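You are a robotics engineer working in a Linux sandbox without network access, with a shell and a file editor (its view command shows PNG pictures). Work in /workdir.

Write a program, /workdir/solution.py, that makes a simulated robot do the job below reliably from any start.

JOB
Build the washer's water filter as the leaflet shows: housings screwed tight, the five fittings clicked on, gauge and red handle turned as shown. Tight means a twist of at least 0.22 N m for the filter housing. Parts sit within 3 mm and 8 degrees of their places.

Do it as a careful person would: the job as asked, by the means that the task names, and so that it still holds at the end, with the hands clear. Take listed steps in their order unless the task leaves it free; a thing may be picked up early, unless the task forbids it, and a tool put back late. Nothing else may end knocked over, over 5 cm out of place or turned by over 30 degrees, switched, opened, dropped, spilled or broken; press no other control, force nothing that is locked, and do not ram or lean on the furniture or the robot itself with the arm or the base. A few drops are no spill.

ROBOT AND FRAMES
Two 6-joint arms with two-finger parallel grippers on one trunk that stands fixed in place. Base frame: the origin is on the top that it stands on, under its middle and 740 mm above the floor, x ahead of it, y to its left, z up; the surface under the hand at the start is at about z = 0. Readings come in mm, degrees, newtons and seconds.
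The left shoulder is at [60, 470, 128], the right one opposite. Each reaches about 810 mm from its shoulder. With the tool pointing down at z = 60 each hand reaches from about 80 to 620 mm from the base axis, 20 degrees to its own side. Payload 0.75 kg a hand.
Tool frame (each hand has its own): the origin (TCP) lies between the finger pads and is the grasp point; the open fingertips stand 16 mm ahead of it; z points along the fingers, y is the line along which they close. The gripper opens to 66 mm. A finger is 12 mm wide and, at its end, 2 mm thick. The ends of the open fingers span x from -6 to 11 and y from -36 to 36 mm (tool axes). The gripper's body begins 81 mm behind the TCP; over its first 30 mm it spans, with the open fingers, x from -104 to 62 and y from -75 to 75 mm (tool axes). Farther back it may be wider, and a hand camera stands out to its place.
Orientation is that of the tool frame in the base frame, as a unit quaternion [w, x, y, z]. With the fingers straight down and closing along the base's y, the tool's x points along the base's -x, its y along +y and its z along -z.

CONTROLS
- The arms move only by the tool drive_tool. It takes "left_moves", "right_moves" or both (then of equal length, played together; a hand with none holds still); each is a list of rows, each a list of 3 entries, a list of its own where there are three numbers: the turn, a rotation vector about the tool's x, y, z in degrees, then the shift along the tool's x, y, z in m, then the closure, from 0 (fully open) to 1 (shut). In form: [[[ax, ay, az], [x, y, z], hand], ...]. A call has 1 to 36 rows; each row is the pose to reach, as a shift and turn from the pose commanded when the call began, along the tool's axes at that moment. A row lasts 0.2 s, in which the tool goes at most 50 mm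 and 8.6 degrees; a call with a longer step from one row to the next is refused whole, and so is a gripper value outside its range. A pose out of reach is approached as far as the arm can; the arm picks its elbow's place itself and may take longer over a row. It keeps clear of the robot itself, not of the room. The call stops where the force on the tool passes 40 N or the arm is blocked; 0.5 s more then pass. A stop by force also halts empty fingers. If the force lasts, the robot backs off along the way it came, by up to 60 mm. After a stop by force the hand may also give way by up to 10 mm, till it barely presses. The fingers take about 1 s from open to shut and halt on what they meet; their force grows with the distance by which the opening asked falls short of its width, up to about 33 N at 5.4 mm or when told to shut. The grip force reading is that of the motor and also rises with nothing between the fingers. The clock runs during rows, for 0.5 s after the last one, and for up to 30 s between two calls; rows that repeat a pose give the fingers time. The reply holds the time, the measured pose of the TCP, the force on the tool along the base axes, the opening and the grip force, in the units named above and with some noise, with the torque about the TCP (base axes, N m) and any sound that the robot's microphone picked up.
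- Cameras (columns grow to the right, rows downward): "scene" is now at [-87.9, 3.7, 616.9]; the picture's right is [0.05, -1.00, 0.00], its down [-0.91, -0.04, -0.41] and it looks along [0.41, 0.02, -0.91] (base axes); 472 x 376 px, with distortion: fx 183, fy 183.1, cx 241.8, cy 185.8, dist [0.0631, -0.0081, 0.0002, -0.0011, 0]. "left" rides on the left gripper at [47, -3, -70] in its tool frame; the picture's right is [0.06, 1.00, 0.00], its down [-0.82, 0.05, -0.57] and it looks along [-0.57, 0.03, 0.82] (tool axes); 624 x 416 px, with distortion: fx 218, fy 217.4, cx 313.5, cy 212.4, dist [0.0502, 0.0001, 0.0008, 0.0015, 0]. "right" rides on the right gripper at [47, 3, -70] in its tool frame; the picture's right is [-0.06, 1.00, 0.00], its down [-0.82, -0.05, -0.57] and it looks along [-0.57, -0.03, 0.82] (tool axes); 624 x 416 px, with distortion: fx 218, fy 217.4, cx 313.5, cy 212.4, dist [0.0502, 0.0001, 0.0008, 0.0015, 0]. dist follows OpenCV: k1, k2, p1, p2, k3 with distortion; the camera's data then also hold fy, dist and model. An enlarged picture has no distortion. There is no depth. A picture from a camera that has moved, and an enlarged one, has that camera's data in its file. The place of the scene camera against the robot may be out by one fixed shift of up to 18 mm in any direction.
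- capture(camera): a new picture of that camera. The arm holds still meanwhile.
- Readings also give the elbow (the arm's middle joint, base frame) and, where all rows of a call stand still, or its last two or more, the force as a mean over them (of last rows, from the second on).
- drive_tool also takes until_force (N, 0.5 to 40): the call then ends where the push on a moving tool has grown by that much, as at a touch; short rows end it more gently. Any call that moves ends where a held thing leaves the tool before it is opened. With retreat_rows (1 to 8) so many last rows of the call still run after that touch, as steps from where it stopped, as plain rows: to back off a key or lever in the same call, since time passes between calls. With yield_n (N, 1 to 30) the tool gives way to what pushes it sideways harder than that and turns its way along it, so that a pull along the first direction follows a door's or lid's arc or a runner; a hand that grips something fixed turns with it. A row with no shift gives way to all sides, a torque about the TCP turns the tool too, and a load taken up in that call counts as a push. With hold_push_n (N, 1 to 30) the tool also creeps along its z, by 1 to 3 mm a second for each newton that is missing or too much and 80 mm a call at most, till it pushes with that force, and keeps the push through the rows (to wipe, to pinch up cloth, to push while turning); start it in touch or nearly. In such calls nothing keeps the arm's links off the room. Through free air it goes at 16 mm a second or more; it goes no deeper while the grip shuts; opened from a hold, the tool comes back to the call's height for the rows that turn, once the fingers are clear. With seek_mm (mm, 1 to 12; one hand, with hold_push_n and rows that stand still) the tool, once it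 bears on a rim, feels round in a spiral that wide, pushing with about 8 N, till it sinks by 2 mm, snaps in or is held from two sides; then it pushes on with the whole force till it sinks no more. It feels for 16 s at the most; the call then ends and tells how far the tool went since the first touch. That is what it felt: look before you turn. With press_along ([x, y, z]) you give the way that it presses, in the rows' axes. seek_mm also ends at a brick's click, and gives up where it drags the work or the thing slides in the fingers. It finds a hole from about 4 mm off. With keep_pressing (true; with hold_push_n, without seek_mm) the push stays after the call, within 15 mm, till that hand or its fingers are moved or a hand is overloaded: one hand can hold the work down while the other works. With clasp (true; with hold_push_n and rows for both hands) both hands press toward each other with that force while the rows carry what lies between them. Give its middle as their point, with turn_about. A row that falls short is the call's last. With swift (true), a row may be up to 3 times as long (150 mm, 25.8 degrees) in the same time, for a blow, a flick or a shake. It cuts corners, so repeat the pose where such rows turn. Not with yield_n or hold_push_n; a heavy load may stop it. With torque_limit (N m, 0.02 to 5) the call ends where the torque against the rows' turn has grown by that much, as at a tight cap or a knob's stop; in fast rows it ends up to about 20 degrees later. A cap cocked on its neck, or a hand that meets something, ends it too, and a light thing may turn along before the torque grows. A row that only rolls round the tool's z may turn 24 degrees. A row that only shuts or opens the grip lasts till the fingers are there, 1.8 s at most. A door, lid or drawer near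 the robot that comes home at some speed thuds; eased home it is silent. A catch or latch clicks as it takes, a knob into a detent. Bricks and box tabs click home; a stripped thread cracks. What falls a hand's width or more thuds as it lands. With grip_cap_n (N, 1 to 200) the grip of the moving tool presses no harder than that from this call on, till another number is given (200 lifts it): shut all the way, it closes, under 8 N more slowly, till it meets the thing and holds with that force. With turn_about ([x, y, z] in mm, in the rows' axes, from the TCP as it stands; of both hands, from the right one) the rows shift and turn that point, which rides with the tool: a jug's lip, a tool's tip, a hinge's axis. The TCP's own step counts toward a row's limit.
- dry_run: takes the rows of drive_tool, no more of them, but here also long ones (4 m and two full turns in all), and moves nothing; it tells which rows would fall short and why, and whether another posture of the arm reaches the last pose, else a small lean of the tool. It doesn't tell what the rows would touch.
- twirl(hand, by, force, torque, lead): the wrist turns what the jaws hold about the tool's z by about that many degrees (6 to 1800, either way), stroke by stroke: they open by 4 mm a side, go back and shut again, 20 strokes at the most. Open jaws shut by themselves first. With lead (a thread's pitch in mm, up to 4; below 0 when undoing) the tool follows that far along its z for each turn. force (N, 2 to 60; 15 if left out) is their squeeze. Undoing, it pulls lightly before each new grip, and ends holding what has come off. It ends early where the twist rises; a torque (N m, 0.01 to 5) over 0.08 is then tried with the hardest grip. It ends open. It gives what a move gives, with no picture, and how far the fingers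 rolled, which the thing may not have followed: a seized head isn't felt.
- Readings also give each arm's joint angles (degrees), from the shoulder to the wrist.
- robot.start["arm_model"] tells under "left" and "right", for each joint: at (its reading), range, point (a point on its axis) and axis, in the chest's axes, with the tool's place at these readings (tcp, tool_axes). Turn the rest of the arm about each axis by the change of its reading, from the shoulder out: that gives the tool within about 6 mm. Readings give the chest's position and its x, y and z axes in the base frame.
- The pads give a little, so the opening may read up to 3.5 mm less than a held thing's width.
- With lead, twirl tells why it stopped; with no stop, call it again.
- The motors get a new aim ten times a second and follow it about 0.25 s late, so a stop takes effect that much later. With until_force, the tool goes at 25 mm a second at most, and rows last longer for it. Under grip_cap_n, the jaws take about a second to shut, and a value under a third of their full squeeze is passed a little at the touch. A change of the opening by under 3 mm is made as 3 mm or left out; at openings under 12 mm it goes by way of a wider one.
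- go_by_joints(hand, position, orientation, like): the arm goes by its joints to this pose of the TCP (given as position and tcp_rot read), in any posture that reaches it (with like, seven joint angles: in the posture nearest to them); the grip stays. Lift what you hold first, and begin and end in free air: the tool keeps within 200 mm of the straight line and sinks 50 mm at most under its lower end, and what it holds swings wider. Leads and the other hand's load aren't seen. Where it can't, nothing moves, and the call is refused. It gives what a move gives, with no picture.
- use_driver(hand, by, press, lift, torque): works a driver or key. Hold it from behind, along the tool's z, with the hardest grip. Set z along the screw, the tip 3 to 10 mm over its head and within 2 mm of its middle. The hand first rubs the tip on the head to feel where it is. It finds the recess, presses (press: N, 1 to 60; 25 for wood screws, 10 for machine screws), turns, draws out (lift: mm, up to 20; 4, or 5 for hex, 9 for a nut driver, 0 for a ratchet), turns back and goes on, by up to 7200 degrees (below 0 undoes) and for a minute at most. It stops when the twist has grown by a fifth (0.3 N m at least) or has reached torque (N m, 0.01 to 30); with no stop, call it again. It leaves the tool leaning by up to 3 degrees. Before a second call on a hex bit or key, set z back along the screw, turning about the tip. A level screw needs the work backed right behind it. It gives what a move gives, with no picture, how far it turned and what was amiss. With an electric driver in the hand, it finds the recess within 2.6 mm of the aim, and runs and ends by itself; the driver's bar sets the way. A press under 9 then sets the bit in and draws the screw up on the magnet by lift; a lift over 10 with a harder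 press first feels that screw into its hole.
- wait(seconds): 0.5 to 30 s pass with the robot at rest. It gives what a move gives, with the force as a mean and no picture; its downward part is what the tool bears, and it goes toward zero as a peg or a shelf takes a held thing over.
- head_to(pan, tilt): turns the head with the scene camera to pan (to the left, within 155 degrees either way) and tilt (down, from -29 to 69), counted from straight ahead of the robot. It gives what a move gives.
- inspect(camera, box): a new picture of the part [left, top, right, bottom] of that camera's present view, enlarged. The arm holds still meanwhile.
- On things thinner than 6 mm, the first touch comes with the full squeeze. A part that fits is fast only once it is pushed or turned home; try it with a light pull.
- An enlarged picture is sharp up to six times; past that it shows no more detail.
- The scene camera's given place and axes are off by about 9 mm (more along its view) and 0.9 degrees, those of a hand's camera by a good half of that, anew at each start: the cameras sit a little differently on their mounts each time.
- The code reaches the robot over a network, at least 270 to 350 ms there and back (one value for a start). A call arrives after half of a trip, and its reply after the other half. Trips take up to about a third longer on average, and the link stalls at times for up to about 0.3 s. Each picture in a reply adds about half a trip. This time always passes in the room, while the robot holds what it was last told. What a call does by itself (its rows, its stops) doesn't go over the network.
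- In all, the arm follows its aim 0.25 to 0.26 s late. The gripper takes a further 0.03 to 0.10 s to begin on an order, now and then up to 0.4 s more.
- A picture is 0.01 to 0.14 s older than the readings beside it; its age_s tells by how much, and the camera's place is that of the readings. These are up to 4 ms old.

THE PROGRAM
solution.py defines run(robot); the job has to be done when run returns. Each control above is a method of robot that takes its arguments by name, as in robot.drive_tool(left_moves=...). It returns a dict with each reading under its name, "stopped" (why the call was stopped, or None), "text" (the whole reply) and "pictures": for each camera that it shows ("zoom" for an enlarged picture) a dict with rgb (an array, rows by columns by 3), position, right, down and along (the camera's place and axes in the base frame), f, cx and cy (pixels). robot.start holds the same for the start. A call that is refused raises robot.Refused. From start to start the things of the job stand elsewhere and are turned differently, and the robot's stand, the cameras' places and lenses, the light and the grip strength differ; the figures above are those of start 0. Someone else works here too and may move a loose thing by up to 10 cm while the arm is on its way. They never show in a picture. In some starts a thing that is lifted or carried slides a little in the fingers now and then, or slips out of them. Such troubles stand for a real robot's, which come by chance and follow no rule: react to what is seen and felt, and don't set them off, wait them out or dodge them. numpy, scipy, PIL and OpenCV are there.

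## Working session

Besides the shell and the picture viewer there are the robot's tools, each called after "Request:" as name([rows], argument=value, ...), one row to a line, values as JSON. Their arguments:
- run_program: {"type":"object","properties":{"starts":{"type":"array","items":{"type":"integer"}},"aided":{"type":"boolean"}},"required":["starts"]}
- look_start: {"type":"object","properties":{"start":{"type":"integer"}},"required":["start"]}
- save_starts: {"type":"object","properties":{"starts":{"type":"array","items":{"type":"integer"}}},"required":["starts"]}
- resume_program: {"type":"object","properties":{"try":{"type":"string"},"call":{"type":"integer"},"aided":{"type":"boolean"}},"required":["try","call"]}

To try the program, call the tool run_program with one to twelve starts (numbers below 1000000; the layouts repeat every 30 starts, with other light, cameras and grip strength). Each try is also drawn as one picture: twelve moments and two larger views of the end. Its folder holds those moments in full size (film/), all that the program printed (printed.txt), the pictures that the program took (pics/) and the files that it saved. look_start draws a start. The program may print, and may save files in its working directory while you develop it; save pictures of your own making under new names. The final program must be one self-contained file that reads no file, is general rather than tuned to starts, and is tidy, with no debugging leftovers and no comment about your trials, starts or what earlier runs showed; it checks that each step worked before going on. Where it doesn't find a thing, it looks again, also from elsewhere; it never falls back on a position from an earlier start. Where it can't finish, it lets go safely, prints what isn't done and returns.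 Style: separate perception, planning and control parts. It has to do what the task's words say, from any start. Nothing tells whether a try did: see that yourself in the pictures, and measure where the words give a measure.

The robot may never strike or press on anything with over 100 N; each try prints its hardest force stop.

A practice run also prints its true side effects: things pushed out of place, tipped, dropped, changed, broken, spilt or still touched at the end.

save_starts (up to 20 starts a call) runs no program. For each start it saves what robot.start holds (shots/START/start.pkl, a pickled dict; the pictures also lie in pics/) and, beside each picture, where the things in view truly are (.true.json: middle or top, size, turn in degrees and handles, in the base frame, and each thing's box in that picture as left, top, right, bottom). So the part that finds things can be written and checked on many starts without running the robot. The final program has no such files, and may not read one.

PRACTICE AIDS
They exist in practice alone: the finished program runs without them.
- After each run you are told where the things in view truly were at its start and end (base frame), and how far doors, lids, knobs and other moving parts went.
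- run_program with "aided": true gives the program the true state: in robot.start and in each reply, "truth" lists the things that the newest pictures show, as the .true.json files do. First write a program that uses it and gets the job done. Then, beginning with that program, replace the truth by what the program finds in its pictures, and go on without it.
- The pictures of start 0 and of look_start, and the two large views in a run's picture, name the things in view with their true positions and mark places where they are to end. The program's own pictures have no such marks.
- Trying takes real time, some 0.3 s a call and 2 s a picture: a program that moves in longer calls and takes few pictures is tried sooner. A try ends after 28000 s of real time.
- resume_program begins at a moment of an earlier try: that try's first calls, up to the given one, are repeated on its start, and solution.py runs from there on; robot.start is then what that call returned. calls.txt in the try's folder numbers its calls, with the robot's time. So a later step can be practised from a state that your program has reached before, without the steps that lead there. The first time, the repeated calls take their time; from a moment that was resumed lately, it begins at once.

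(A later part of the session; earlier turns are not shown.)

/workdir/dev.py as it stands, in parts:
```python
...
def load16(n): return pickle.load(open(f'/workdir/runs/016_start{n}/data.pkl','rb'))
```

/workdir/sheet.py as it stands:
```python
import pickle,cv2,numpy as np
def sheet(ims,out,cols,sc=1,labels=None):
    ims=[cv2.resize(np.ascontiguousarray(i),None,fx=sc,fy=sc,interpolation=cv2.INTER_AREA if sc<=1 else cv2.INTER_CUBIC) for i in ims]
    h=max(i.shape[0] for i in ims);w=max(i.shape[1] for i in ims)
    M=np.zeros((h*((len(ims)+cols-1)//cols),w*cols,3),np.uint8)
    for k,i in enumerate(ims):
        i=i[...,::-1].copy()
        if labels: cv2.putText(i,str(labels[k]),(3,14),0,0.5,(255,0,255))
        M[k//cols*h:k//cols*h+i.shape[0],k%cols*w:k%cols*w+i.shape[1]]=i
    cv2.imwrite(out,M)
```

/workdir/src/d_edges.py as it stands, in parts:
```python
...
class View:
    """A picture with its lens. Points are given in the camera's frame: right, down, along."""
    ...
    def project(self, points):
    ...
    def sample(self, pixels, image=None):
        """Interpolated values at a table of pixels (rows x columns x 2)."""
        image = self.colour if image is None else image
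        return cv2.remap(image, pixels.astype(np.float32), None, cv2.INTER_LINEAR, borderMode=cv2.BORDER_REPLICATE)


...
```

```bash
cd /workdir && cat src/d_edges.py src/e_kinematics.py
```

```text
# ======================================================================================
# Perception: fitting the outline of a model to the edges in a picture
# ======================================================================================

OPPONENT = np.array([[0.33, 0.34, 0.33], [0.9, -0.9, 0.0], [0.45, 0.45, -0.9]], np.float32)


class View:
    """A picture with its lens. Points are given in the camera's frame: right, down, along."""

    def __init__(self, picture):
        self.rgb = np.asarray(picture["rgb"])
        self.height, self.width = self.rgb.shape[:2]
        self.f = np.array([picture["f"], picture.get("fy", picture["f"])], float)
        self.centre = np.array([picture["cx"], picture["cy"]], float) - PIXEL_ORIGIN
        self.dist = np.array(picture.get("dist", np.zeros(5)), float)
        axes = np.array([picture["right"], picture["down"], picture["along"]]).T
        self.stated = pose(picture["position"], Rotation.from_matrix(axes).as_matrix())
        self.colour = cv2.GaussianBlur(self.rgb.astype(np.float32), (0, 0), 0.7) @ OPPONENT.T

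    def project(self, points):
        z = np.maximum(points[..., 2], 1e-3)
        x, y = np.clip(points[..., 0] / z, -2.2, 2.2), np.clip(points[..., 1] / z, -2.2, 2.2)
        k1, k2, p1, p2, _ = self.dist
        r2 = x * x + y * y
        gain = 1 + k1 * r2 + k2 * r2 * r2
        u = x * gain + 2 * p1 * x * y + p2 * (r2 + 2 * x * x)
        v = y * gain + 2 * p2 * x * y + p1 * (r2 + 2 * y * y)
        return np.stack([u, v], -1) * self.f + self.centre

    def rays(self, pixels):
        K = np.array([[self.f[0], 0, self.centre[0]], [0, self.f[1], self.centre[1]], [0, 0, 1]])
        flat = cv2.undistortPoints(np.asarray(pixels, float).reshape(-1, 1, 2), K, self.dist)[:, 0]
        return unit(np.column_stack([flat, np.ones(len(flat))]))

    def inside(self, pixels, margin=0):
        return np.all((pixels >= margin) & (pixels <= np.array([self.width, self.height]) - 1 - margin), -1)

    def sample(self, pixels, image=None):
        """Interpolated values at a table of pixels (rows x columns x 2)."""
        image = self.colour if image is None else image
        return cv2.remap(image, pixels.astype(np.float32), None, cv2.INTER_LINEAR, borderMode=cv2.BORDER_REPLICATE)


class Outline:
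    """The edges of a body that should show in a view, with the step in colour expected across each."""

    def __init__(self, view, solids, T, others=(), density=3.0):
        eye = inverse(T)[:3, 3]
        spacing = max(0.6, density * np.linalg.norm(eye) / view.f[0])
        pieces = [solid.outline(eye, spacing / solid.weight) for solid in solids if solid.weight]
        points, tangents = (np.concatenate(column) for column in zip(*pieces))
        seen = apply(T, points)
        keep = (seen[:, 2] > 15) & view.inside(view.project(seen), 3)
        points, tangents, seen = points[keep], tangents[keep] @ T[:3, :3].T, seen[keep]
        rays, across = unit(seen), unit(np.cross(seen, tangents)) * (1.1 / view.f[0])
        fan = np.concatenate([rays, unit(rays + across), unit(rays - across)])
        depth, colour = cast([(solids, T)], np.zeros(3), fan)
        other_depth, other_colour = cast(others, np.zeros(3), fan)
        colour = np.where((other_depth < depth)[:, None], other_colour, colour).reshape(3, -1, 3)
        reach = np.linalg.norm(seen, axis=1)
        step = (colour[1] - colour[2]) @ OPPONENT.T
        keep = (depth[:len(seen)] > reach - 0.4) & (other_depth.reshape(3, -1).min(0) > reach - 1.0)
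        keep &= np.linalg.norm(step, axis=1) > 22
        pixels = view.project(seen)
        along = unit(view.project(seen + 0.05 * tangents) - pixels)
        normals = np.stack([-along[:, 1], along[:, 0]], 1)
        normals *= np.sign(np.sum(normals * (view.project(rays + across) - pixels), 1))[:, None]
        self.view, self.kept = view, keep
        self.points, self.pixels, self.normals, self.step = points[keep], pixels[keep], normals[keep], step[keep]

    def __len__(self):
        return len(self.points)

    def likeness(self, change):
        """How much measured changes of colour (edges x places x 3) resemble the expected steps, 0 to 1."""
        size = np.linalg.norm(self.step, axis=1)[:, None]
        along = np.einsum("ijk,ik->ij", change, self.step) / size
        cosine = along / (np.linalg.norm(change, axis=2) + 2.0)
        return np.clip(along / (0.3 * size), 0, 1) * np.clip((cosine - 0.45) / 0.35, 0, 1), along

    def search(self, reach):
        """Each edge's offset along its normal within reach pixels, and how well it matches."""
        stride = 0.5 if reach < 8 else 1.0
        offsets = np.arange(-reach - 2, reach + 2.01, stride)
        places = self.pixels[:, None] + offsets[None, :, None] * self.normals[:, None]
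        profile = self.view.sample(places)
        gap = round(1 / stride)
        likeness, along = self.likeness(profile[:, 2 * gap:] - profile[:, :-2 * gap])
        offsets, rows = offsets[gap + 1:-gap - 1], np.arange(len(self))
        before, here, after = along[:, :-2], along[:, 1:-1], along[:, 2:]
        likeness = likeness[:, 1:-1] * (here >= before) * (here > after)
        strength = np.sqrt(np.clip(here / np.linalg.norm(self.step, axis=1)[:, None], 0, 1))
        best = np.argmax(likeness * strength / (1 + (offsets / reach) ** 2), 1)
        a, b, c = before[rows, best], here[rows, best], after[rows, best]
        fraction = np.clip(0.5 * (a - c) / np.minimum(a - 2 * b + c, -1e-6), -0.5, 0.5)
        return offsets[best] + stride * fraction, likeness[rows, best]

    def best_shift(self, reach):
        """The shift of the whole outline, within reach pixels, that matches best, and its score."""
        stride = max(1.5, reach / 16)
        smooth = cv2.GaussianBlur(self.view.colour, (0, 0), 0.4 * stride)
        line = np.arange(-round(reach / stride), round(reach / stride) + 1) * stride
        shifts = np.stack(np.meshgrid(line, line), -1).reshape(-1, 2)
        places = self.pixels[:, None] + shifts[None]
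        gap = stride * self.normals[:, None]
        change = self.view.sample(places + gap, smooth) - self.view.sample(places - gap, smooth)
        score = self.likeness(change)[0].mean(0) * (1 - 0.15 * np.sum(shifts ** 2, 1) / reach ** 2)
        return shifts[score.argmax()], score.max()

    def jacobian(self, T):
        """Pixels along each normal for each unit of a nudge of the body."""
        moved = [self.view.project(apply(nudged(T, 0.01 * e), self.points)) for e in np.eye(6)]
        return np.einsum("kij,ij->ik", np.array(moved) - self.pixels, self.normals) / 0.01


@dataclass
class Fit:
    """A body's pose in the camera's frame, the share and number of its edges found, and the pose's weight."""
    pose: np.ndarray
    score: float = 0.0
    edges: int = 0
    information: np.ndarray = None


def fit_body(view, solids, guess, prior, others=(), reach=6.0):
    """Pull the body's outline onto the picture's edges; prior is the guess's covariance, along its own axes."""
    T, firmness = guess, np.linalg.inv(prior)
    if reach > 8:
        outline = Outline(view, solids, T, others, density=5.0)
        if len(outline) < 8:
            return Fit(T)
        J = outline.jacobian(T)
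        shift = outline.normals @ outline.best_shift(reach)[0]
        T = nudged(T, np.linalg.solve(J.T @ J / len(J) + firmness, J.T @ shift / len(J)))
    fit = Fit(T)
    first = float(np.clip(reach / 3, min(reach, 6), 14))
    for span in (first, (first + 2) / 2, 3.0, 2.0):
        outline = Outline(view, solids, T, others)
        if len(outline) < 8:
            return Fit(T)
        offset, likeness = outline.search(span)
        J, step = outline.jacobian(T), np.zeros(6)
        noise = (0.25 * span) ** 2 * max(1.0, len(J) / 40)
        for scale in span * np.array([1.0, 0.7, 0.5, 0.35, 0.3]):
            weight = likeness / (1 + ((offset - J @ step) / scale) ** 2) ** 2
            information = J.T @ (J * weight[:, None]) / noise
            pull = J.T @ (weight * offset) / noise - firmness @ difference(T, guess)
            step = np.linalg.solve(information + firmness, pull)
        T = nudged(T, step)
        found = likeness * (np.abs(offset - J @ step) < 1.2)
        fit = Fit(T, float(found.mean()), int(found.sum()), information)
    return fit


def spread(shift, turn):
    """A covariance from standard deviations: a number or three for the shift, and the same for the turn."""
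    return np.diag(np.concatenate([np.ones(3) * shift, np.ones(3) * turn]) ** 2)


def carried(covariance, T):
    """The covariance of a frame's pose, as that of a body which stands at T in that frame."""
    R, p = T[:3, :3], T[:3, 3]
    A = np.zeros((6, 6))
    A[:3, :3] = A[3:, 3:] = R.T
    A[:3, 3:] = R.T @ np.cross(p, np.eye(3)) * (np.pi / 180)
    return A @ covariance @ A.T
# ======================================================================================
# The arms' kinematics, and what the pictures tell about their errors
# ======================================================================================

HANDS = ("left", "right")
UPPER_ARM, FOREARM, HAND_LENGTH = np.array([60.0, 0.0, 300.0]), 300.0, 200.0


class Linkage:
    """An arm of six joints: waist, shoulder, elbow, forearm roll, wrist pitch and wrist roll."""

    def __init__(self, start, hand):
        model = start["arm_model"][hand]
        self.shoulder = np.array(model["point"][1]) + UP * start["chest position"][2]
        self.sense = float(np.sign(model["axis"][0][2]))
        self.limits = np.array(model["range"], float)[[0, 1, 3, 4, 5, 6]]

    def chain(self, q):
        """Elbow, wrist and tool pose."""
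        upper = rot_z(self.sense * q[0]) @ rot_y(q[1])
        fore = upper @ rot_y(q[2])
        R = fore @ rot_z(self.sense * q[3]) @ rot_y(q[4]) @ rot_z(self.sense * q[5])
        elbow = self.shoulder + upper @ UPPER_ARM
        wrist = elbow + FOREARM * fore[:, 2]
        return elbow, wrist, pose(wrist + HAND_LENGTH * R[:, 2], R)

    def tool(self, q):
        return self.chain(q)[2]

    def joints(self, T):
        """The elbow-up joint angles for a tool pose, or None beyond the arm's length."""
        wrist = T[:3, 3] - HAND_LENGTH * T[:3, 2] - self.shoulder
        upper, crook = np.linalg.norm(UPPER_ARM), heading(UPPER_ARM[[2, 0]])
        cosine = (wrist @ wrist - upper ** 2 - FOREARM ** 2) / (2 * upper * FOREARM)
        if abs(cosine) > 1:
            return None
        bend, waist = math.acos(cosine), heading(wrist)
        lean = heading((wrist[2], math.hypot(*wrist[:2])))
        shoulder = lean - heading((upper + FOREARM * cosine, FOREARM * math.sin(bend))) - crook
        elbow = math.degrees(bend) + crook
        R = (rot_z(waist) @ rot_y(shoulder + elbow)).T @ T[:3, :3]
        roll, spin = heading(R[:2, 2]), heading((-R[2, 0], R[2, 1]))
        pitch = heading((R[2, 2], math.hypot(R[0, 2], R[1, 2])))
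        return np.array([self.sense * waist, shoulder, elbow, self.sense * roll, pitch, self.sense * spin])

    def slack(self, q):
        """Degrees to the nearest joint limit, the stretched elbow or the straight wrist."""
        if q is None:
            return -90.0
        return min((q - self.limits[:, 0]).min(), (self.limits[:, 1] - q).min(), q[2] - 22, q[4] - 15, 110 - abs(q[3]))

    def jacobian(self, q):
        """Shift and turn of the tool along the base's axes for each degree of each joint."""
        T = self.tool(q)
        moved = [self.tool(q + 0.01 * e) for e in np.eye(6)]
        return np.array([[*(U - T)[:3, 3], *rotation_vector(U[:3, :3] @ T[:3, :3].T)] for U in moved]).T / 0.01


def gravity_load(q):
    """The weight's moment about each joint, in shares of a typical one."""
    upper, fore, roll, pitch = np.radians([q[1] + 11.3, q[1] + q[2], q[3], q[4]])
    hand = math.sin(fore) * math.cos(pitch) + math.cos(fore) * math.sin(pitch) * math.cos(roll)
    tip = math.cos(fore) * math.sin(pitch) + math.sin(fore) * math.cos(pitch) * math.cos(roll)
    return np.array([0, math.sin(upper) + 0.6 * math.sin(fore) + 0.15 * hand, math.sin(fore) + 0.25 * hand,
                     -math.sin(fore) * math.sin(pitch) * math.sin(roll), tip, 0])


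def tool_reading(reply, hand):
    w, x, y, z = reply[hand + "_tcp_rot"]
    return pose(reply[hand + "_position"], Rotation.from_quat([x, y, z, w]).as_matrix())


class Calibration:
    """Joint offsets, gravity flex and camera mounts of both arms, the head camera's error and the manifold's
    place, estimated together from all sightings of the manifold by an iterated Kalman filter."""

    ARM = {"left": slice(0, 18), "right": slice(18, 36)}
    HEAD, PLACE = slice(36, 42), slice(42, 45)
    WOBBLE = spread(0.4, 0.13)

    def __init__(self, start):
        self.arms = {hand: Linkage(start, hand) for hand in HANDS}
        self.nominal = {hand: inverse(tool_reading(start, hand)) @ View(start["pictures"][hand]).stated
                        for hand in HANDS}
        arm = [0.7, 0.7, 0.7, 2.5, 2.0, 3.0] + [0.01, 0.4, 0.6, 0.8, 0.6, 0.01] + [6, 6, 6, 0.5, 0.5, 0.5]
        self.prior = np.diag(np.array(2 * arm + [12, 12, 15, 0.8, 0.8, 0.8] + [300, 300, 90]) ** 2.0)
        self.origin = np.zeros(45)
        self.state, self.covariance, self.sightings = self.origin.copy(), self.prior.copy(), []

    def flex(self, hand, q, state=None):
        """True joint angles less those read."""
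        errors = (self.state if state is None else state)[self.ARM[hand]]
        return errors[:6] + errors[6:12] * (gravity_load(q) - [0, 1.1, 1.0, 0, 0, 0])

    def true_tool(self, hand, reading, state=None):
        q = self.arms[hand].joints(reading)
        return reading if q is None else self.arms[hand].tool(q + self.flex(hand, q, state))

    def read_joints(self, hand, T):
        """The joint readings at which the tool truly has this pose."""
        q = self.arms[hand].joints(T)
        return None if q is None else q - self.flex(hand, q - self.flex(hand, q))

    def mount(self, hand, state=None):
        """The hand camera's pose in the tool's frame."""
        return nudged(self.nominal[hand], (self.state if state is None else state)[self.ARM[hand]][12:])

    def camera(self, name, stated, state=None):
        state = self.state if state is None else state
        if name not in HANDS:
            return nudged(stated, state[self.HEAD])
        return self.true_tool(name, stated @ inverse(self.nominal[name]), state) @ self.mount(name, state)

    def manifold(self, state=None):
        x, y, yaw = (self.state if state is None else state)[self.PLACE]
        return pose((x, y, 0), rot_z(yaw))

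    def linearise(self, predict, state):
        T = predict(state)
        return T, np.array([difference(predict(state + 0.01 * e), T) for e in np.eye(len(state))]).T / 0.01

    def expect(self, predict):
        """A predicted pose with its covariance."""
        T, J = self.linearise(predict, self.state)
        return T, J @ self.covariance @ J.T

    def manifold_in(self, name, stated):
        return lambda state: inverse(self.camera(name, stated, state)) @ self.manifold(state)

    def tool_in(self, hand):
        return lambda state: inverse(self.mount(hand, state))

    def absorb(self, predict, fit, noise, about):
        """One Kalman step, linearised about the given state."""
        T, J = self.linearise(predict, about)
        noise = noise + np.linalg.inv(fit.information + 1e-6 * np.eye(6))
        surprise = difference(fit.pose, T) - J @ (self.state - about)
        gain = self.covariance @ J.T @ np.linalg.inv(J @ self.covariance @ J.T + noise)
        keep = np.eye(len(about)) - gain @ J
        self.state = self.state + gain @ surprise
        self.covariance = keep @ self.covariance @ keep.T + gain @ noise @ gain.T

    def update(self, predict, fit, noise):
        self.sightings.append((predict, fit, noise))
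        self.absorb(predict, fit, noise, self.state)

    def refit(self):
        """Go through all sightings again, now linearised about the best estimate."""
        about, self.state, self.covariance = self.state, self.origin.copy(), self.prior.copy()
        for sighting in self.sightings:
            self.absorb(*sighting, about)

    def place_manifold(self, T, doubt=(25, 25, 4)):
        """Start the manifold's place afresh."""
        self.state[self.PLACE] = self.origin[self.PLACE] = [*T[:2, 3], heading(T[:2, 0])]
        self.covariance[self.PLACE, :] = self.covariance[:, self.PLACE] = 0
        self.covariance[self.PLACE, self.PLACE] = np.diag(np.square(doubt))
```

```bash
cd /workdir && cat src/k_drive.py x/head.py x/rig.py x/common.py dev.py
```

```text
# ======================================================================================
# Control: moving one hand accurately with soft, sticky joints
# ======================================================================================

OPEN_WIDTH = 66.0


class Trouble(Exception):
    """A step did not go as planned."""


def joint_sag(q):
    """How far beyond its command each joint hangs, in the middle of its friction band."""
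    return gravity_load(q) * [0, 1.27, 0.35, 0.6, 0.4, 0]


def joint_friction(q):
    """Half the width of each joint's friction band."""
    return np.array([0.2, 0.35, 0.55, 0.12, 0.25, 0.3]) + np.abs(gravity_load(q)) * [0, 0.65, 0, 0, 0, 0]


class Link:
    """The connection to the robot, with its latest readings."""

    def __init__(self, robot):
        self.robot, self.readings = robot, robot.start

    def call(self, control, **arguments):
        reply = getattr(self.robot, control)(**arguments)
        if "left_position" in reply:
            self.readings = reply
        return reply


class Hand:
    """Drives one arm in true poses: the calibration, the joints' sag and their friction are allowed for."""

    def __init__(self, link, calibration, name):
        self.link, self.calibration, self.name = link, calibration, name
        self.arm = calibration.arms[name]
        self.command = self.joints()
        self.closure = 0.0
        self.lead = np.zeros((2, 6))

    def reading(self, key):
        return self.link.readings[f"{self.name}_{key}"]

    def joints(self):
        q = self.arm.joints(tool_reading(self.link.readings, self.name))
        return np.delete(self.reading("joint angles"), 2) if q is None else q

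    def pose(self):
        return self.calibration.true_tool(self.name, tool_reading(self.link.readings, self.name))

    def send(self, commands, closure=None, **options):
        """Play joint commands as rows; returns the reply of the last call, which may be a stop."""
        self.closure = self.closure if closure is None else closure
        for first in range(0, len(commands), 16):
            chunk, origin = commands[first:first + 16], self.arm.tool(self.command)
            steps = [difference(self.arm.tool(q), origin) for q in chunk]
            rows = [[step[3:].tolist(), (step[:3] / 1000).tolist(), self.closure] for step in steps]
            reply = self.link.call("drive_tool", **{self.name + "_moves": rows}, **options)
            self.command = np.array(chunk[-1])
            if reply["stopped"]:
                break
        return reply

    def divide(self, corners, step, turn=8.0):
        """Joint commands from the present one through the corners, in steps that fit into rows."""
        commands, last = [], self.command
        for corner in corners:
            count = 1
            while True:
                line = np.linspace(last, corner, count + 1)
                poses = [self.arm.tool(q) for q in line]
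                moves = np.array([difference(b, a) for a, b in zip(poses, poses[1:])])
                excess = max(np.linalg.norm(moves[:, :3], axis=1).max() / step, np.linalg.norm(moves[:, 3:], axis=1).max() / turn)
                if excess <= 1:
                    break
                count = max(count + 1, int(count * excess))
            commands += list(line[1:])
            last = corner
        return commands

    def aim(self, goal, travel):
        """The command that brings the joints to the goal when they arrive moving by travel."""
        way = np.sign(travel)
        lead = np.where(way > 0, self.lead[0], self.lead[1])
        command = goal - joint_sag(goal) + way * joint_friction(goal) + lead
        return np.where(np.abs(travel) > 0.06, command, self.command)

    def resync(self):
        """Make the robot's commanded pose known again; the hand must be in free air."""
        command = self.joints() - joint_sag(self.joints())
        T = self.arm.tool(command)
        x, y, z, w = Rotation.from_matrix(T[:3, :3]).as_quat()
        self.link.call("go_by_joints", hand=self.name, position=T[:3, 3].tolist(), orientation=[w, x, y, z],
                       like=np.insert(command, 2, 0.0).tolist())
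        self.command, self.lead = command, np.zeros((2, 6))

    def step_to(self, T, speed=30.0, learn=0.0):
        goal = self.calibration.read_joints(self.name, T)
        travel = goal - self.joints()
        reply = self.send(self.divide([self.aim(goal, travel)], speed))
        miss = np.where(np.abs(travel) > 0.06, goal - self.joints(), 0.0)
        self.lead += learn * np.clip(miss, -0.5, 0.5) * [travel > 0, travel < 0]
        return reply

    def grip(self, closure, force=200):
        return self.send([self.command], closure, grip_cap_n=force)
import math, pickle, time, json, glob
from dataclasses import dataclass, field
import cv2
import numpy as np
from scipy.spatial import ConvexHull
from scipy.spatial.transform import Rotation
np.set_printoptions(suppress=True,precision=2,linewidth=200)
PIXEL_ORIGIN=0.5
class Rig:
    def __init__(s,robot,start=None):
        s.link=Link(robot);s.C=Calibration(start or robot.start);s.link.readings=start or robot.start;s.H={h:Hand(s.link,s.C,h) for h in HANDS};s.log=[];s.out=open('log.txt','w')
        call=s.link.call
        def logged(c,**k):
            r=call(c,**k);s.log.append((c,k,{a:b for a,b in r.items() if a not in('pictures','truth')},{h:s.H[h].command.copy() for h in HANDS},s.C.state.copy(),s.C.covariance.astype(np.float32)))
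            if r.get('stopped'): s.p('   STOP',c,r['stopped'])
            return r
        s.link.call=logged;s.st=start or robot.start;s.truth=list(robot.start.get('truth',[]))
    def p(s,*a): print(*a,file=s.out,flush=True)
    def save(s): pickle.dump(s.log,open('log.pkl','wb'))
    def view(s,c,box=None):
        r=s.link.call('capture',camera=c) if box is None else s.link.call('inspect',camera=c,box=[float(b) for b in box])
        s.truth=r.get('truth');return View(list(r['pictures'].values())[0])
    def fingers(s,h): return (finger_solids(s.H[h].reading('width')),inverse(s.C.mount(h)))
    def go(s,h,T,speed=35):
        H=s.H[h];q0=H.command;T0=H.pose();g=s.C.read_joints(h,T);n=6;q=[]
        for k in range(1,n):
            R=H.arm.tool(H.joints()+(g-H.joints())*k/n)[:3,:3]
            qq=s.C.read_joints(h,pose(T0[:3,3]+(T[:3,3]-T0[:3,3])*k/n,R));q.append(qq-joint_sag(qq))
        far=np.linalg.norm(T0[:3,3]-T[:3,3])>60
        return H.send(H.divide((q if far else [])+[H.aim(g,g-(q[-1]+joint_sag(q[-1]) if far else H.joints()))],speed))
    def settle(s,h,T,n=5,tol=0.5,tag=None):
        H=s.H[h];E=[]
        for i in range(n):
            e=H.pose()[:3,3]-T[:3,3];E.append(e.round(1).tolist())
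            if np.hypot(*e[:2])<tol and abs(e[2])<2*tol: break
            H.step_to(T,learn=0.6)
        if tag: s.p(tag,E,H.pose()[:3,3]-T[:3,3])
    def mani(s,h,others=(),reach=8):
        C=s.C;v=s.view(h);pr=C.manifold_in(h,v.stated);G,cov=C.expect(pr);noise=carried(C.WOBBLE,G)
        f=fit_body(v,MANIFOLD,G,4*(cov+noise),[s.fingers(h)]+list(others),reach=reach)
        s.p('mani',h,round(f.score,2),f.edges,difference(f.pose,G))
        if f.score>0.55: C.update(pr,f,noise)
        return v,f
    def calibrate(s):
        C=s.C;t=s.truth[0];C.place_manifold(pose(np.r_[t['centre'][:2],0],rot_z(t['yaw'])),(1,1,0.5))
        for h in HANDS:
            v=View(s.st['pictures'][h]);G,cov=C.expect(C.tool_in(h))
            f=max((fit_body(v,finger_solids(66),nudged(G,[0,0,z,0,0,0]),cov,reach=30) for z in(-6,0,6)),key=lambda f:f.score)
            C.update(C.tool_in(h),f,spread(0.3,0.1));s.H[h].resync()
        for h in HANDS: s.park(h)
        c=C.manifold()[:3,3]
        for h in HANDS:
            sg=1 if h=='left' else -1;az=heading(c-C.arms[h].shoulder)
            for i,(dy,yaw,tilt,z) in enumerate([(110,0,0,190),(110,-80,0,150),(60,80,0,150),(40,0,25,150),(120,30,-25,170),(170,-30,15,150)]):
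                s.go(h,pose([c[0],c[1]+sg*dy,z],tool_axes(az+sg*yaw,tilt)));s.mani(h,reach=36 if i<3 else 10)
            C.refit();s.park(h)
        s.p(C.state)
    def park(s,h):
        T=s.H[h].pose();s.go(h,shifted(T,[0,0,max(0,170-T[2,3])]));s.go(h,pose([270,470 if h=='left' else -470,250],tool_axes(0)))
    def thing(s,name,near=None):
        c=[t for t in s.st['truth'] if t['name']==name]
        t=c[0] if near is None else min(c,key=lambda t:np.hypot(t['centre'][0]-near[0],t['centre'][1]-near[1]))
        return truth_pose(t)
    def tell(s,name,near=None):
        for t in s.truth or []:
            if t['name']==name and (near is None or np.hypot(t['centre'][0]-near[0],t['centre'][1]-near[1])<40):
                s.p('   truth',name,t['centre'],t['yaw'],t['tilt'],t['foot_top_z'],'in mani',apply(inverse(truth_pose(next((u for u in s.truth if u['name']=='filter manifold'),s.st['truth'][0]))),t['centre']))
    def locate(s,h,solids,T,reach=20,sd=6,turn=0.01):
        v=s.view(h);cam=s.C.camera(h,v.stated);F=pose(T[:3,3]);cov=carried(spread((sd,sd,0.5),(0.2,0.2,turn)),inverse(F)@T)
        f=fit_body(v,solids,inverse(cam)@T,cov,[s.fingers(h)],reach=reach);U=cam@f.pose
        s.p('locate',round(f.score,2),f.edges,U[:3,3]-T[:3,3]);return U
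    def held(s,h,solids,G,sd=(2,1,2),turn=(1,3,1)):
        v=s.view(h);M=s.C.mount(h)
        f=fit_body(v,solids,inverse(M)@G,carried(spread(sd,turn),G),[s.fingers(h)],reach=12)
        s.p('held',round(f.score,2),f.edges,difference(M@f.pose,G));return M@f.pose
    def st_(s,h,tag,r=None):
        H=s.H[h];s.p(tag,'pos',apply(inverse(s.C.manifold()),H.pose()[:3,3]),'F',H.reading('wrist_force'),'T',H.reading('wrist_torque'),'w',H.reading('width'),H.reading('gripper_force'),extra(r) if r else '')
    def rel(s,h,rows,**k):
        return s.link.call('drive_tool',**{h+'_moves':[[list(map(float,a)),[float(x)/1000 for x in b],float(c)] for a,b,c in rows]},**k)
def extra(r):
    return ' | '.join(l for l in r['text'].split('\n') if not l.startswith(('left','right','time_s','chest','head','truth','[','{')))[:600]
SOL={'filter manifold':MANIFOLD,'sealing collar':COLLAR,'filter housing':HOUSING,'valve handle':HANDLE,'bleed cap':CAP,'pressure gauge':GAUGE,'inlet coupling':coupling_solids(BLUE),'outlet coupling':coupling_solids(ORANGE),
 'sediment cartridge':cartridge_solids(YELLOW),'carbon cartridge':cartridge_solids(BLACK),'resin cartridge':cartridge_solids(GREEN)}
def truth_pose(t):
    c=np.array(t['centre'],float);n=t['name']
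    if t['tilt']<45: return pose([c[0],c[1],t['foot_top_z'][0]],rot_z(t['yaw']))
    if n=='valve handle': R=rot_z(t['yaw'])@np.array([[1,0,0],[0,0,-1],[0,1,0]]);return pose(c-15*R[:,2],R)
    R=rot_z(t['yaw']+(180 if n=='filter housing' else 0))@rot_y(90);c[2]=27 if n=='filter housing' else 12.5
    return pose(c-t['size'][2]/2*R[:,2],R)
def pick(R,h,name,z,force,near=None,yaw=None,closure=1.0,T=None):
    H=R.H[h];T=R.thing(name,near) if T is None else T;az=heading(T[:3,3]-H.arm.shoulder) if yaw is None else yaw
    def G(T): return nudged(pose(T[:3,3]+[0,0,z],tool_axes(az)),[-3,0,0,0,0,0])
    R.go(h,shifted(G(T),[0,0,150-z]));R.go(h,shifted(G(T),[0,0,60]));T=R.locate(h,SOL[name],T)
    R.go(h,shifted(G(T),[0,0,25]));T=R.locate(h,SOL[name],T,8,2)
    R.go(h,G(T),10);R.settle(h,G(T),3,1.0,'at '+name);T=R.locate(h,SOL[name],T,6,1)
    r=H.grip(closure,force);R.st_(h,'grip',r);g=inverse(H.pose())@T;s=g.copy();s[1,3]=0
    R.p('in hand',g[:3,3]);R.go(h,shifted(G(T),[0,0,150-z]));R.st_(h,'lifted')
    return R.held(h,SOL[name],s),s
def over(R,h,g,at,z,yaw=None):
    M=R.C.manifold();p=apply(M,[at[0],at[1],z]);az=heading(p-R.H[h].arm.shoulder) if yaw is None else yaw
    A=tool_axes(az);A=turn_onto(A@g[:3,2],UP)@A
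    return pose(p-A@g[:3,3],A)

def stand(R,h,name,s,alpha,spot,psi,near=None,force=200):
    H=R.H[h];T=R.thing(name,near)
    def G(T):
        d=T[:3,2];A=tool_axes(heading(-d),alpha) if alpha>0 else tool_axes(heading(d),alpha)
        return nudged(pose(apply(T,[0,0,s]),A),[-3,0,-8 if 'hous' not in name else 0,0,0,0])
    R.go(h,shifted(G(T),[0,0,130]));R.go(h,shifted(G(T),[0,0,70]));T=R.locate(h,SOL[name],T,20,6,5)
    R.go(h,shifted(G(T),[0,0,40]));T=R.locate(h,SOL[name],T,8,2,2)
    R.go(h,G(T),10);R.settle(h,G(T),3,1.0,'at '+name);T=R.locate(h,SOL[name],T,6,1,1)
    r=H.grip(1.0,force);R.st_(h,'grip',r);g=inverse(H.pose())@T;R.p('in hand',g[:3,3],g[:3,2])
    R.go(h,shifted(G(T),[0,0,120]));g=R.held(h,SOL[name],g,(2,2,2),(2,3,2))
    beta=alpha-90 if alpha>0 else 90+alpha
    A=tool_axes(psi,beta);A=turn_onto(A@g[:3,2],UP)@A
    def P(z): return pose(np.r_[spot,z]-A@g[:3,3],A)
    R.p('slack',H.arm.slack(H.arm.joints(P(0))),H.arm.joints(P(0)))
    H.send(H.divide([H.arm.joints(P(110))],30));R.go(h,P(30));g=R.held(h,SOL[name],g,(2,2,2),(2,3,2));R.tell(name,spot)
    R.go(h,P(6),10)
    for z in(3,0,-2):
        r=H.step_to(P(z));R.st_(h,'down %d'%z,r);R.p('     mouth',(H.pose()@g)[:3,3],(H.pose()@g)[:3,2])
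    R.view(h);R.tell(name,spot);r=H.grip(0.0);R.st_(h,'open',r);R.view(h);R.tell(name,spot)
    R.go(h,nudged(H.pose(),[0,0,-45,0,0,0]),10);R.go(h,shifted(H.pose(),[0,0,100]));R.view(h);R.tell(name,spot)
    return pose(np.r_[spot,0],rot_z(heading((A@g[:3,:3])[:,0])))
def mouth(R,h,g): R.p('     mouth',(inverse(R.C.manifold())@R.H[h].pose()@g)[:3,3])
def lower(R,h,g,at,zs,name,yaw=None):
    H=R.H[h];R.go(h,over(R,h,g,at,zs[0],yaw));R.mani(h,[(SOL[name],inverse(R.C.mount(h))@g)])
    T=over(R,h,g,at,zs[1],yaw);R.go(h,T,10);R.settle(h,T,4,0.7,'over')
    for zz in zs[2:]:
        r=H.step_to(over(R,h,g,at,zz,yaw),learn=0.0);R.st_(h,'down %d'%zz,r);mouth(R,h,g)
def push(R,h,g,ns):
    for n in ns:
        r=R.rel(h,[[[0,0,0],[0,0,0],R.H[h].closure]]*8,hold_push_n=n);R.st_(h,'push %d'%n,r);mouth(R,h,g)
def leave(R,h,up=60):
    r=R.rel(h,[[[0,0,0],[0,0,0],0]],grip_cap_n=200);R.st_(h,'open',r)
    R.rel(h,[[[0,0,0],[0,0,-z],0] for z in np.linspace(10,up,5)]);R.H[h].closure=0;R.H[h].resync()
KP=np.array([43,265,227,10,37,10.4])
def strain(H,q,F): return np.degrees(np.degrees(H.arm.jacobian(q)[:3].T@np.array(F,float)/1000)/KP)
def resume(robot,run,call,start=0):
    R=Rig(robot,pickle.load(open(f'/workdir/shots/{start}/start.pkl','rb')));L=pickle.load(open(f'/workdir/runs/{run}/log.pkl','rb'))
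    R.link.readings=next(l[2] for l in L[call-1::-1] if 'left_position' in l[2]);R.st['truth']=json.load(open(glob.glob(f'/workdir/shots/{start}/pics/*scene*.true.json')[0]))['things']
    nxt=L[min(call,len(L)-1)];R.C.state=nxt[4].copy();R.C.covariance=nxt[5].astype(float)
    for h in HANDS: R.H[h].command=nxt[3][h].copy()
    return R
import math, pickle, glob, json, time, sys
from dataclasses import dataclass, field
import numpy as np, cv2
from scipy.spatial import ConvexHull
from scipy.spatial.transform import Rotation
from scipy.optimize import least_squares
from sheet import sheet
np.set_printoptions(suppress=True,precision=2,linewidth=200)
PIXEL_ORIGIN=0.5
for f in sorted(glob.glob('/workdir/src/[a-y]_*.py')): exec(compile(open(f).read(),f,'exec'))
def draw(view,solids,T,others=(),im=None,sc=1,col=None):
    im=cv2.resize(view.rgb,None,fx=sc,fy=sc,interpolation=cv2.INTER_CUBIC) if im is None else im
    o=Outline(view,solids,T,others)
    if len(o):
        off,l=o.search(2.0)
        for p,a,b in zip(o.pixels,off,l):
            cv2.circle(im,tuple(int(v) for v in np.round((p+0.5)*sc-0.5)),0 if sc<2 else 1,col or ((0,255,0) if b>0.5 and abs(a)<1.2 else (255,0,255)),-1)
    return im
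def tread(r,h):
    q=r[h+'_tcp_rot'];return pose(r[h+'_position'],Rotation.from_quat([q[1],q[2],q[3],q[0]]).as_matrix())
SOL={'filter manifold':MANIFOLD,'sealing collar':COLLAR,'filter housing':HOUSING,'valve handle':HANDLE,'bleed cap':CAP,'pressure gauge':GAUGE,'inlet coupling':coupling_solids(BLUE),'outlet coupling':coupling_solids(ORANGE),
 'sediment cartridge':cartridge_solids(YELLOW),'carbon cartridge':cartridge_solids(BLACK),'resin cartridge':cartridge_solids(GREEN)}
def truth_pose(t):
    c=np.array(t['centre'],float);n=t['name']
    if t['tilt']<45: return pose([c[0],c[1],t['foot_top_z'][0]],rot_z(t['yaw']))
    if n=='valve handle': R=rot_z(t['yaw'])@np.array([[1,0,0],[0,0,-1],[0,1,0]]);return pose(c-15*R[:,2],R)
    R=rot_z(t['yaw']+(180 if n=='filter housing' else 0))@rot_y(90);c[2]=27 if n=='filter housing' else 12.5
    return pose(c-t['size'][2]/2*R[:,2],R)
S16=[1,2,3,4,5,8,10,11,12,16,18,19]
def load16(n): return pickle.load(open(f'/workdir/runs/016_start{n}/data.pkl','rb'))
```

View /workdir/start0/pics/000_scene.png

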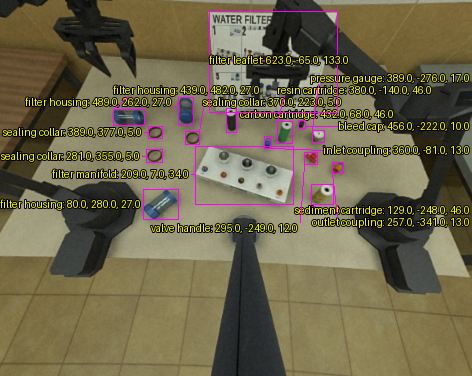

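```bash
cd /workdir && cat sheet.py mont.py x/e11.py && python3 -c "
from dev import *
p,t,r=load16(1)
print(len(p),p[1].keys())
for x in t: print(x)
ims=[np.asarray(q['rgb']) for q in p]
sheet(ims,'v/a.png',4,1,[str(i) for i in range(len(ims))])
"; ls runs runs/012_start0 | head -80
```

```text
import pickle,cv2,numpy as np
def sheet(ims,out,cols,sc=1,labels=None):
    ims=[cv2.resize(np.ascontiguousarray(i),None,fx=sc,fy=sc,interpolation=cv2.INTER_AREA if sc<=1 else cv2.INTER_CUBIC) for i in ims]
    h=max(i.shape[0] for i in ims);w=max(i.shape[1] for i in ims)
    M=np.zeros((h*((len(ims)+cols-1)//cols),w*cols,3),np.uint8)
    for k,i in enumerate(ims):
        i=i[...,::-1].copy()
        if labels: cv2.putText(i,str(labels[k]),(3,14),0,0.5,(255,0,255))
        M[k//cols*h:k//cols*h+i.shape[0],k%cols*w:k%cols*w+i.shape[1]]=i
    cv2.imwrite(out,M)
import sys
from PIL import Image, ImageDraw
def mont(files,out,cols=2,scale=1.0,label=True):
    ims=[Image.open(f).convert('RGB') for f in files]
    ims=[i.resize((int(i.width*scale),int(i.height*scale)),Image.LANCZOS) for i in ims]
    w=max(i.width for i in ims);h=max(i.height for i in ims)
    rows=(len(ims)+cols-1)//cols
    M=Image.new('RGB',(w*cols,h*rows))
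    for k,i in enumerate(ims):
        if label: ImageDraw.Draw(i).text((2,2),'/'.join(files[k].split('/')[-3:]).replace('/pics',''),fill=(255,0,255))
        M.paste(i,((k%cols)*w,(k//cols)*h))
    M.save(out)
if __name__=='__main__':
    mont(sys.argv[4:],sys.argv[1],int(sys.argv[2]),float(sys.argv[3]))
def run(robot):
    R=Rig(robot);out=[]
    for h in HANDS: R.H[h].resync()
    for h in HANDS: R.go(h,pose([230,520 if h=='left' else -520,300],tool_axes(15 if h=='left' else -15)))
    R.link.call('head_to',pan=0,tilt=61)
    r=R.link.call('capture',camera='scene');v=View(r['pictures']['scene']);out.append(r['pictures']['scene'])
    def tile(P):
        p=v.project(apply(inverse(v.stated),P));lo=np.maximum(p.min(0),0);hi=np.minimum(p.max(0),[v.width,v.height])
        out.append(R.link.call('inspect',camera='scene',box=[*map(float,lo),*map(float,hi)])['pictures']['zoom'])
    for x in (110,420):
        for y in(-420,-140,140,420): tile([(x+a,y+b,z) for a in(-190,190) for b in(-180,180) for z in(0,60)])
    t=[t for t in robot.start['truth'] if 'leaflet' in t['name']][0];M=pose(t['centre'],rot_z(t['yaw']))
    tile(apply(M,[(a,b,z) for a in(0,210) for b,z in((-96,-133),(0,0))]))
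    pickle.dump((out,robot.start['truth'],R.link.readings),open('data.pkl','wb'))
10 dict_keys(['position', 'right', 'down', 'along', 'f', 'cx', 'cy', 'age_s', 'rgb'])
{'name': 'filter manifold', 'centre': [217.0, -10.0, 34.0], 'size': [330.0, 128.0, 68.0], 'yaw': -97.0, 'tilt': 0, 'foot_top_z': [0.0, 68.0]}
{'name': 'sealing collar', 'centre': [307.0, 243.0, 5.0], 'size': [54.0, 54.0, 9.0], 'yaw': -8.0, 'tilt': 0, 'foot_top_z': [0.0, 9.0]}
{'name': 'sediment cartridge', 'centre': [388.0, -193.0, 46.0], 'size': [35.0, 35.0, 92.0], 'yaw': 19.0, 'tilt': 0, 'foot_top_z': [0.0, 92.0]}
{'name': 'sealing collar', 'centre': [297.0, 393.0, 5.0], 'size': [54.0, 54.0, 9.0], 'yaw': -102.0, 'tilt': 0, 'foot_top_z': [0.0, 9.0]}
{'name': 'carbon cartridge', 'centre': [365.0, -24.0, 46.0], 'size': [35.0, 35.0, 92.0], 'yaw': 155.0, 'tilt': 0, 'foot_top_z': [0.0, 92.0]}
{'name': 'sealing collar', 'centre': [208.0, 395.0, 5.0], 'size': [54.0, 54.0, 9.0], 'yaw': 114.0, 'tilt': 0, 'foot_top_z': [0.0, 9.0]}
{'name': 'resin cartridge', 'centre': [304.0, -385.0, 46.0], 'size': [35.0, 35.0, 92.0], 'yaw': -159.0, 'tilt': 0, 'foot_top_z': [0.0, 92.0]}
{'name': 'filter housing', 'centre': [185.0, 245.0, 27.0], 'size': [54.0, 54.0, 92.0], 'yaw': 178.0, 'tilt': 90, 'foot_top_z': [0.0, 54.0]}
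{'name': 'filter housing', 'centre': [405.0, 173.0, 27.0], 'size': [54.0, 54.0, 92.0], 'yaw': -80.0, 'tilt': 90, 'foot_top_z': [0.0, 54.0]}
{'name': 'filter housing', 'centre': [417.0, 368.0, 27.0], 'size': [54.0, 54.0, 92.0], 'yaw': 165.0, 'tilt': 90, 'foot_top_z': [0.0, 54.0]}
{'name': 'inlet coupling', 'centre': [113.0, -287.0, 13.0], 'size': [25.0, 25.0, 42.0], 'yaw': 178.0, 'tilt': 90, 'foot_top_z': [0.0, 25.0]}
{'name': 'outlet coupling', 'centre': [395.0, -436.0, 13.0], 'size': [25.0, 25.0, 42.0], 'yaw': 33.0, 'tilt': 90, 'foot_top_z': [0.0, 25.0]}
{'name': 'valve handle', 'centre': [456.0, -190.0, 12.0], 'size': [48.0, 24.0, 30.0], 'yaw': -28.0, 'tilt': 90, 'foot_top_z': [0.0, 24.0]}
{'name': 'bleed cap', 'centre': [98.0, -202.0, 10.0], 'size': [21.0, 21.0, 20.0], 'yaw': -115.0, 'tilt': 0, 'foot_top_z': [0.0, 20.0]}
{'name': 'pressure gauge', 'centre': [422.0, -303.0, 17.0], 'size': [41.0, 41.0, 34.0], 'yaw': 136.0, 'tilt': 0, 'foot_top_z': [0.0, 34.0]}
{'name': 'filter leaflet', 'centre': [636.0, 137.0, 133.0], 'size': [420.0, 193.0, 265.0], 'yaw': -97.0, 'tilt': 0, 'foot_top_z': [0.0, 265.0]}
runs:
002_start1
003_start0
004_start0
005_start0
005_start13
005_start7
006_start0
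006_start7
007_start0
008_start0
009_start0
010_start0
011_start0
012_start0
013_start0
014_start0
015_start0
016_start1
016_start10
016_start11
016_start12
016_start16
016_start18
016_start19
016_start2
016_start3
016_start4
016_start5
016_start8

runs/012_start0:
calls.txt
film
film.png
log.pkl
log.txt
pics
printed.txt
solution.py
```

View /workdir/v/a.png

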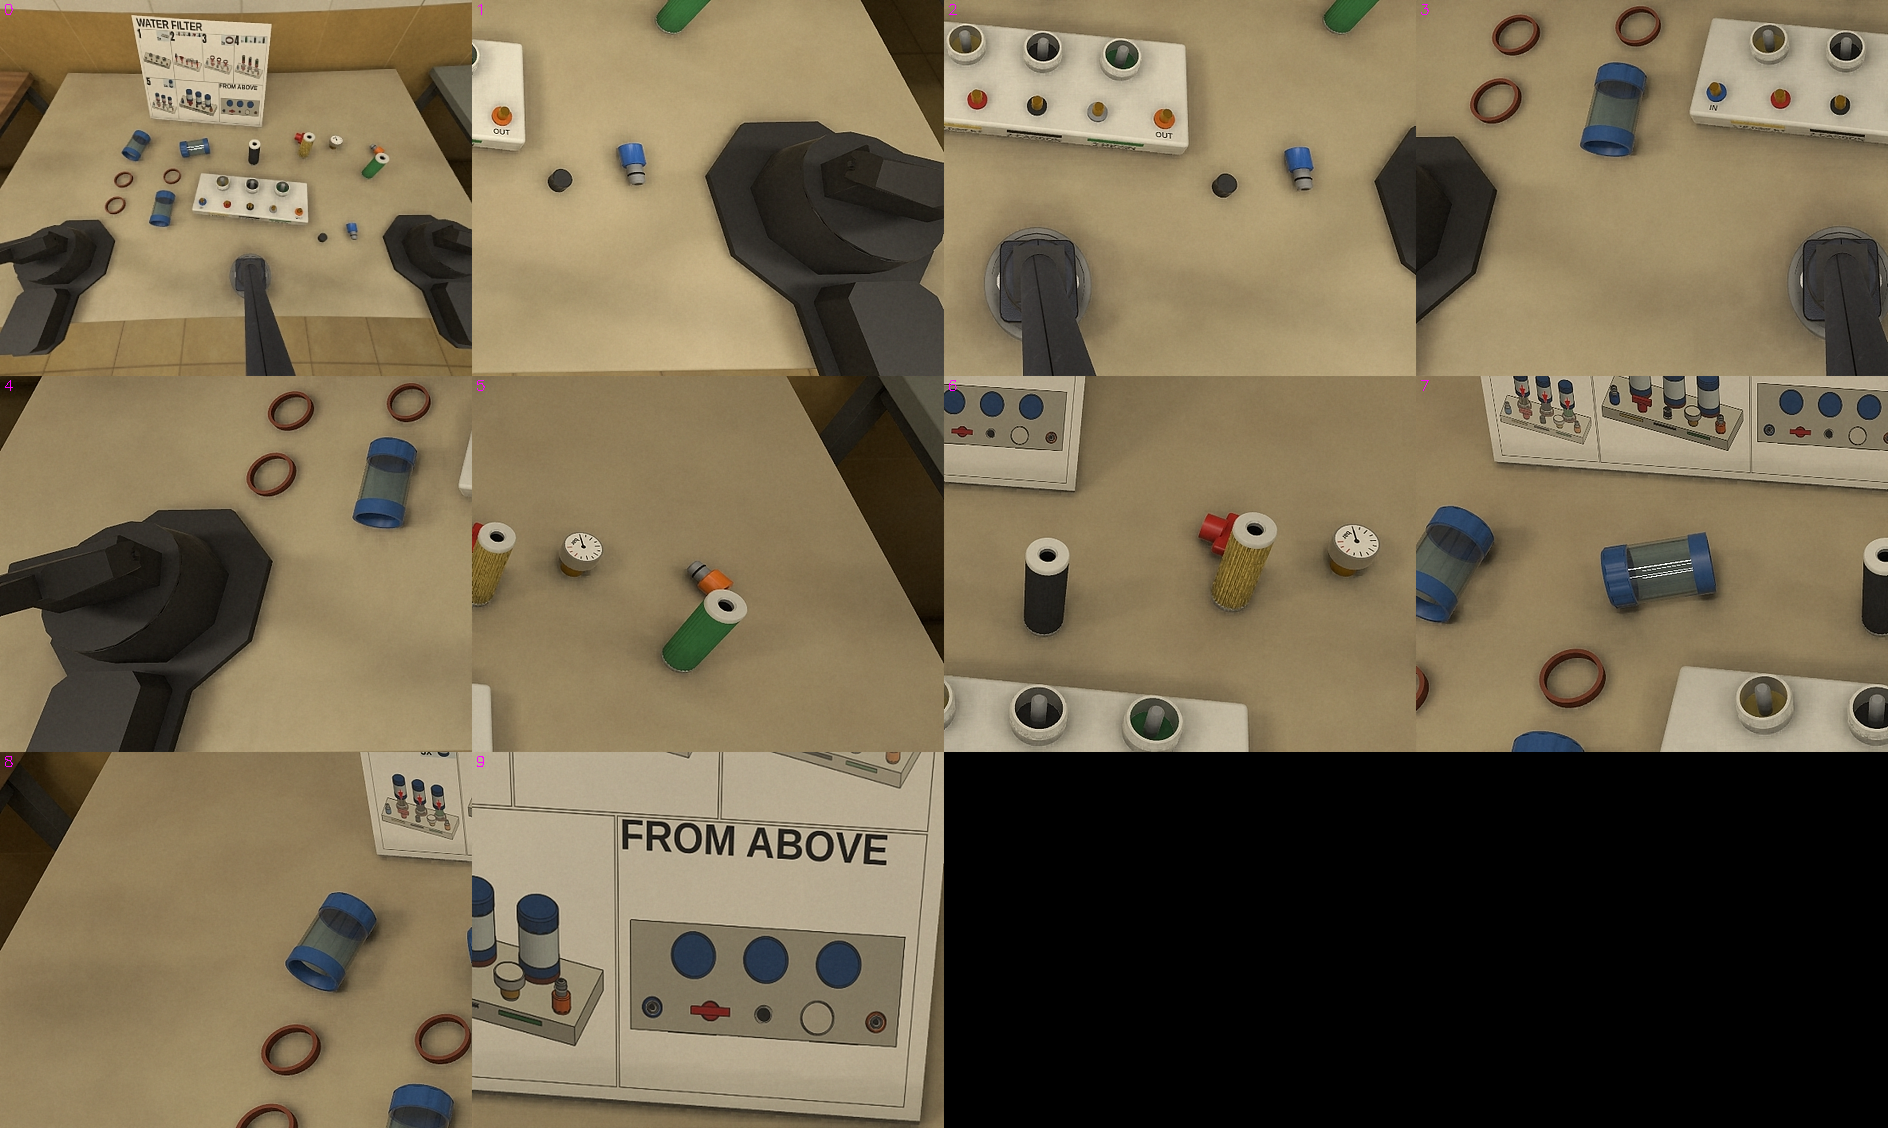

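```bash
cd /workdir
cat > t2.py <<'E'
from dev import *
def mosaic(views):
    eye=views[0].stated[:3,3]
    W,H=1300,820
    pic=dict(rgb=np.zeros((H,W,3),np.uint8),f=eye[2],cx=650+(0-eye[1])*-1*-1*-1,cy=720-eye[0],position=eye,right=[0,-1,0],down=[-1,0,0],along=[0,0,-1])
    pic['cx']=650-eye[1]
    out=View(pic)
    grid=np.stack(np.meshgrid(np.arange(W),np.arange(H)),-1)
    rays=out.rays(grid)@out.stated[:3,:3].T
    tot=np.zeros((H,W,3));wt=np.zeros((H,W,1))
    for v in views:
        p=v.project(rays@v.stated[:3,:3]).reshape(H,W,2)
        m=np.minimum(p,[v.width-1,v.height-1]-p).min(-1,keepdims=True)
        w=np.clip(m,0,None)**2*v.f[0]**6
        tot+=w*v.sample(p,v.rgb);wt+=w
    pic['rgb']=(tot/np.maximum(wt,1e-9)).astype(np.uint8)
    return View(pic)
p,t,r=load16(4)
print([ (round(q['f']),np.round(q['position'])) for q in p])
t0=time.time();m=mosaic([View(q) for q in p[:9]]);print(time.time()-t0)
cv2.imwrite('v/a.png',m.rgb[...,::-1])
E
python3 t2.py
```

```text
[(179, array([-80.,   0., 623.])), (535, array([-80.,   0., 623.])), (576, array([-80.,   0., 623.])), (574, array([-80.,   0., 623.])), (521, array([-80.,   0., 623.])), (714, array([-80.,   0., 623.])), (840, array([-80.,   0., 623.])), (839, array([-80.,   0., 623.])), (714, array([-80.,   0., 623.])), (1567, array([-80.,   0., 623.]))]
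1.2250187397003174
```

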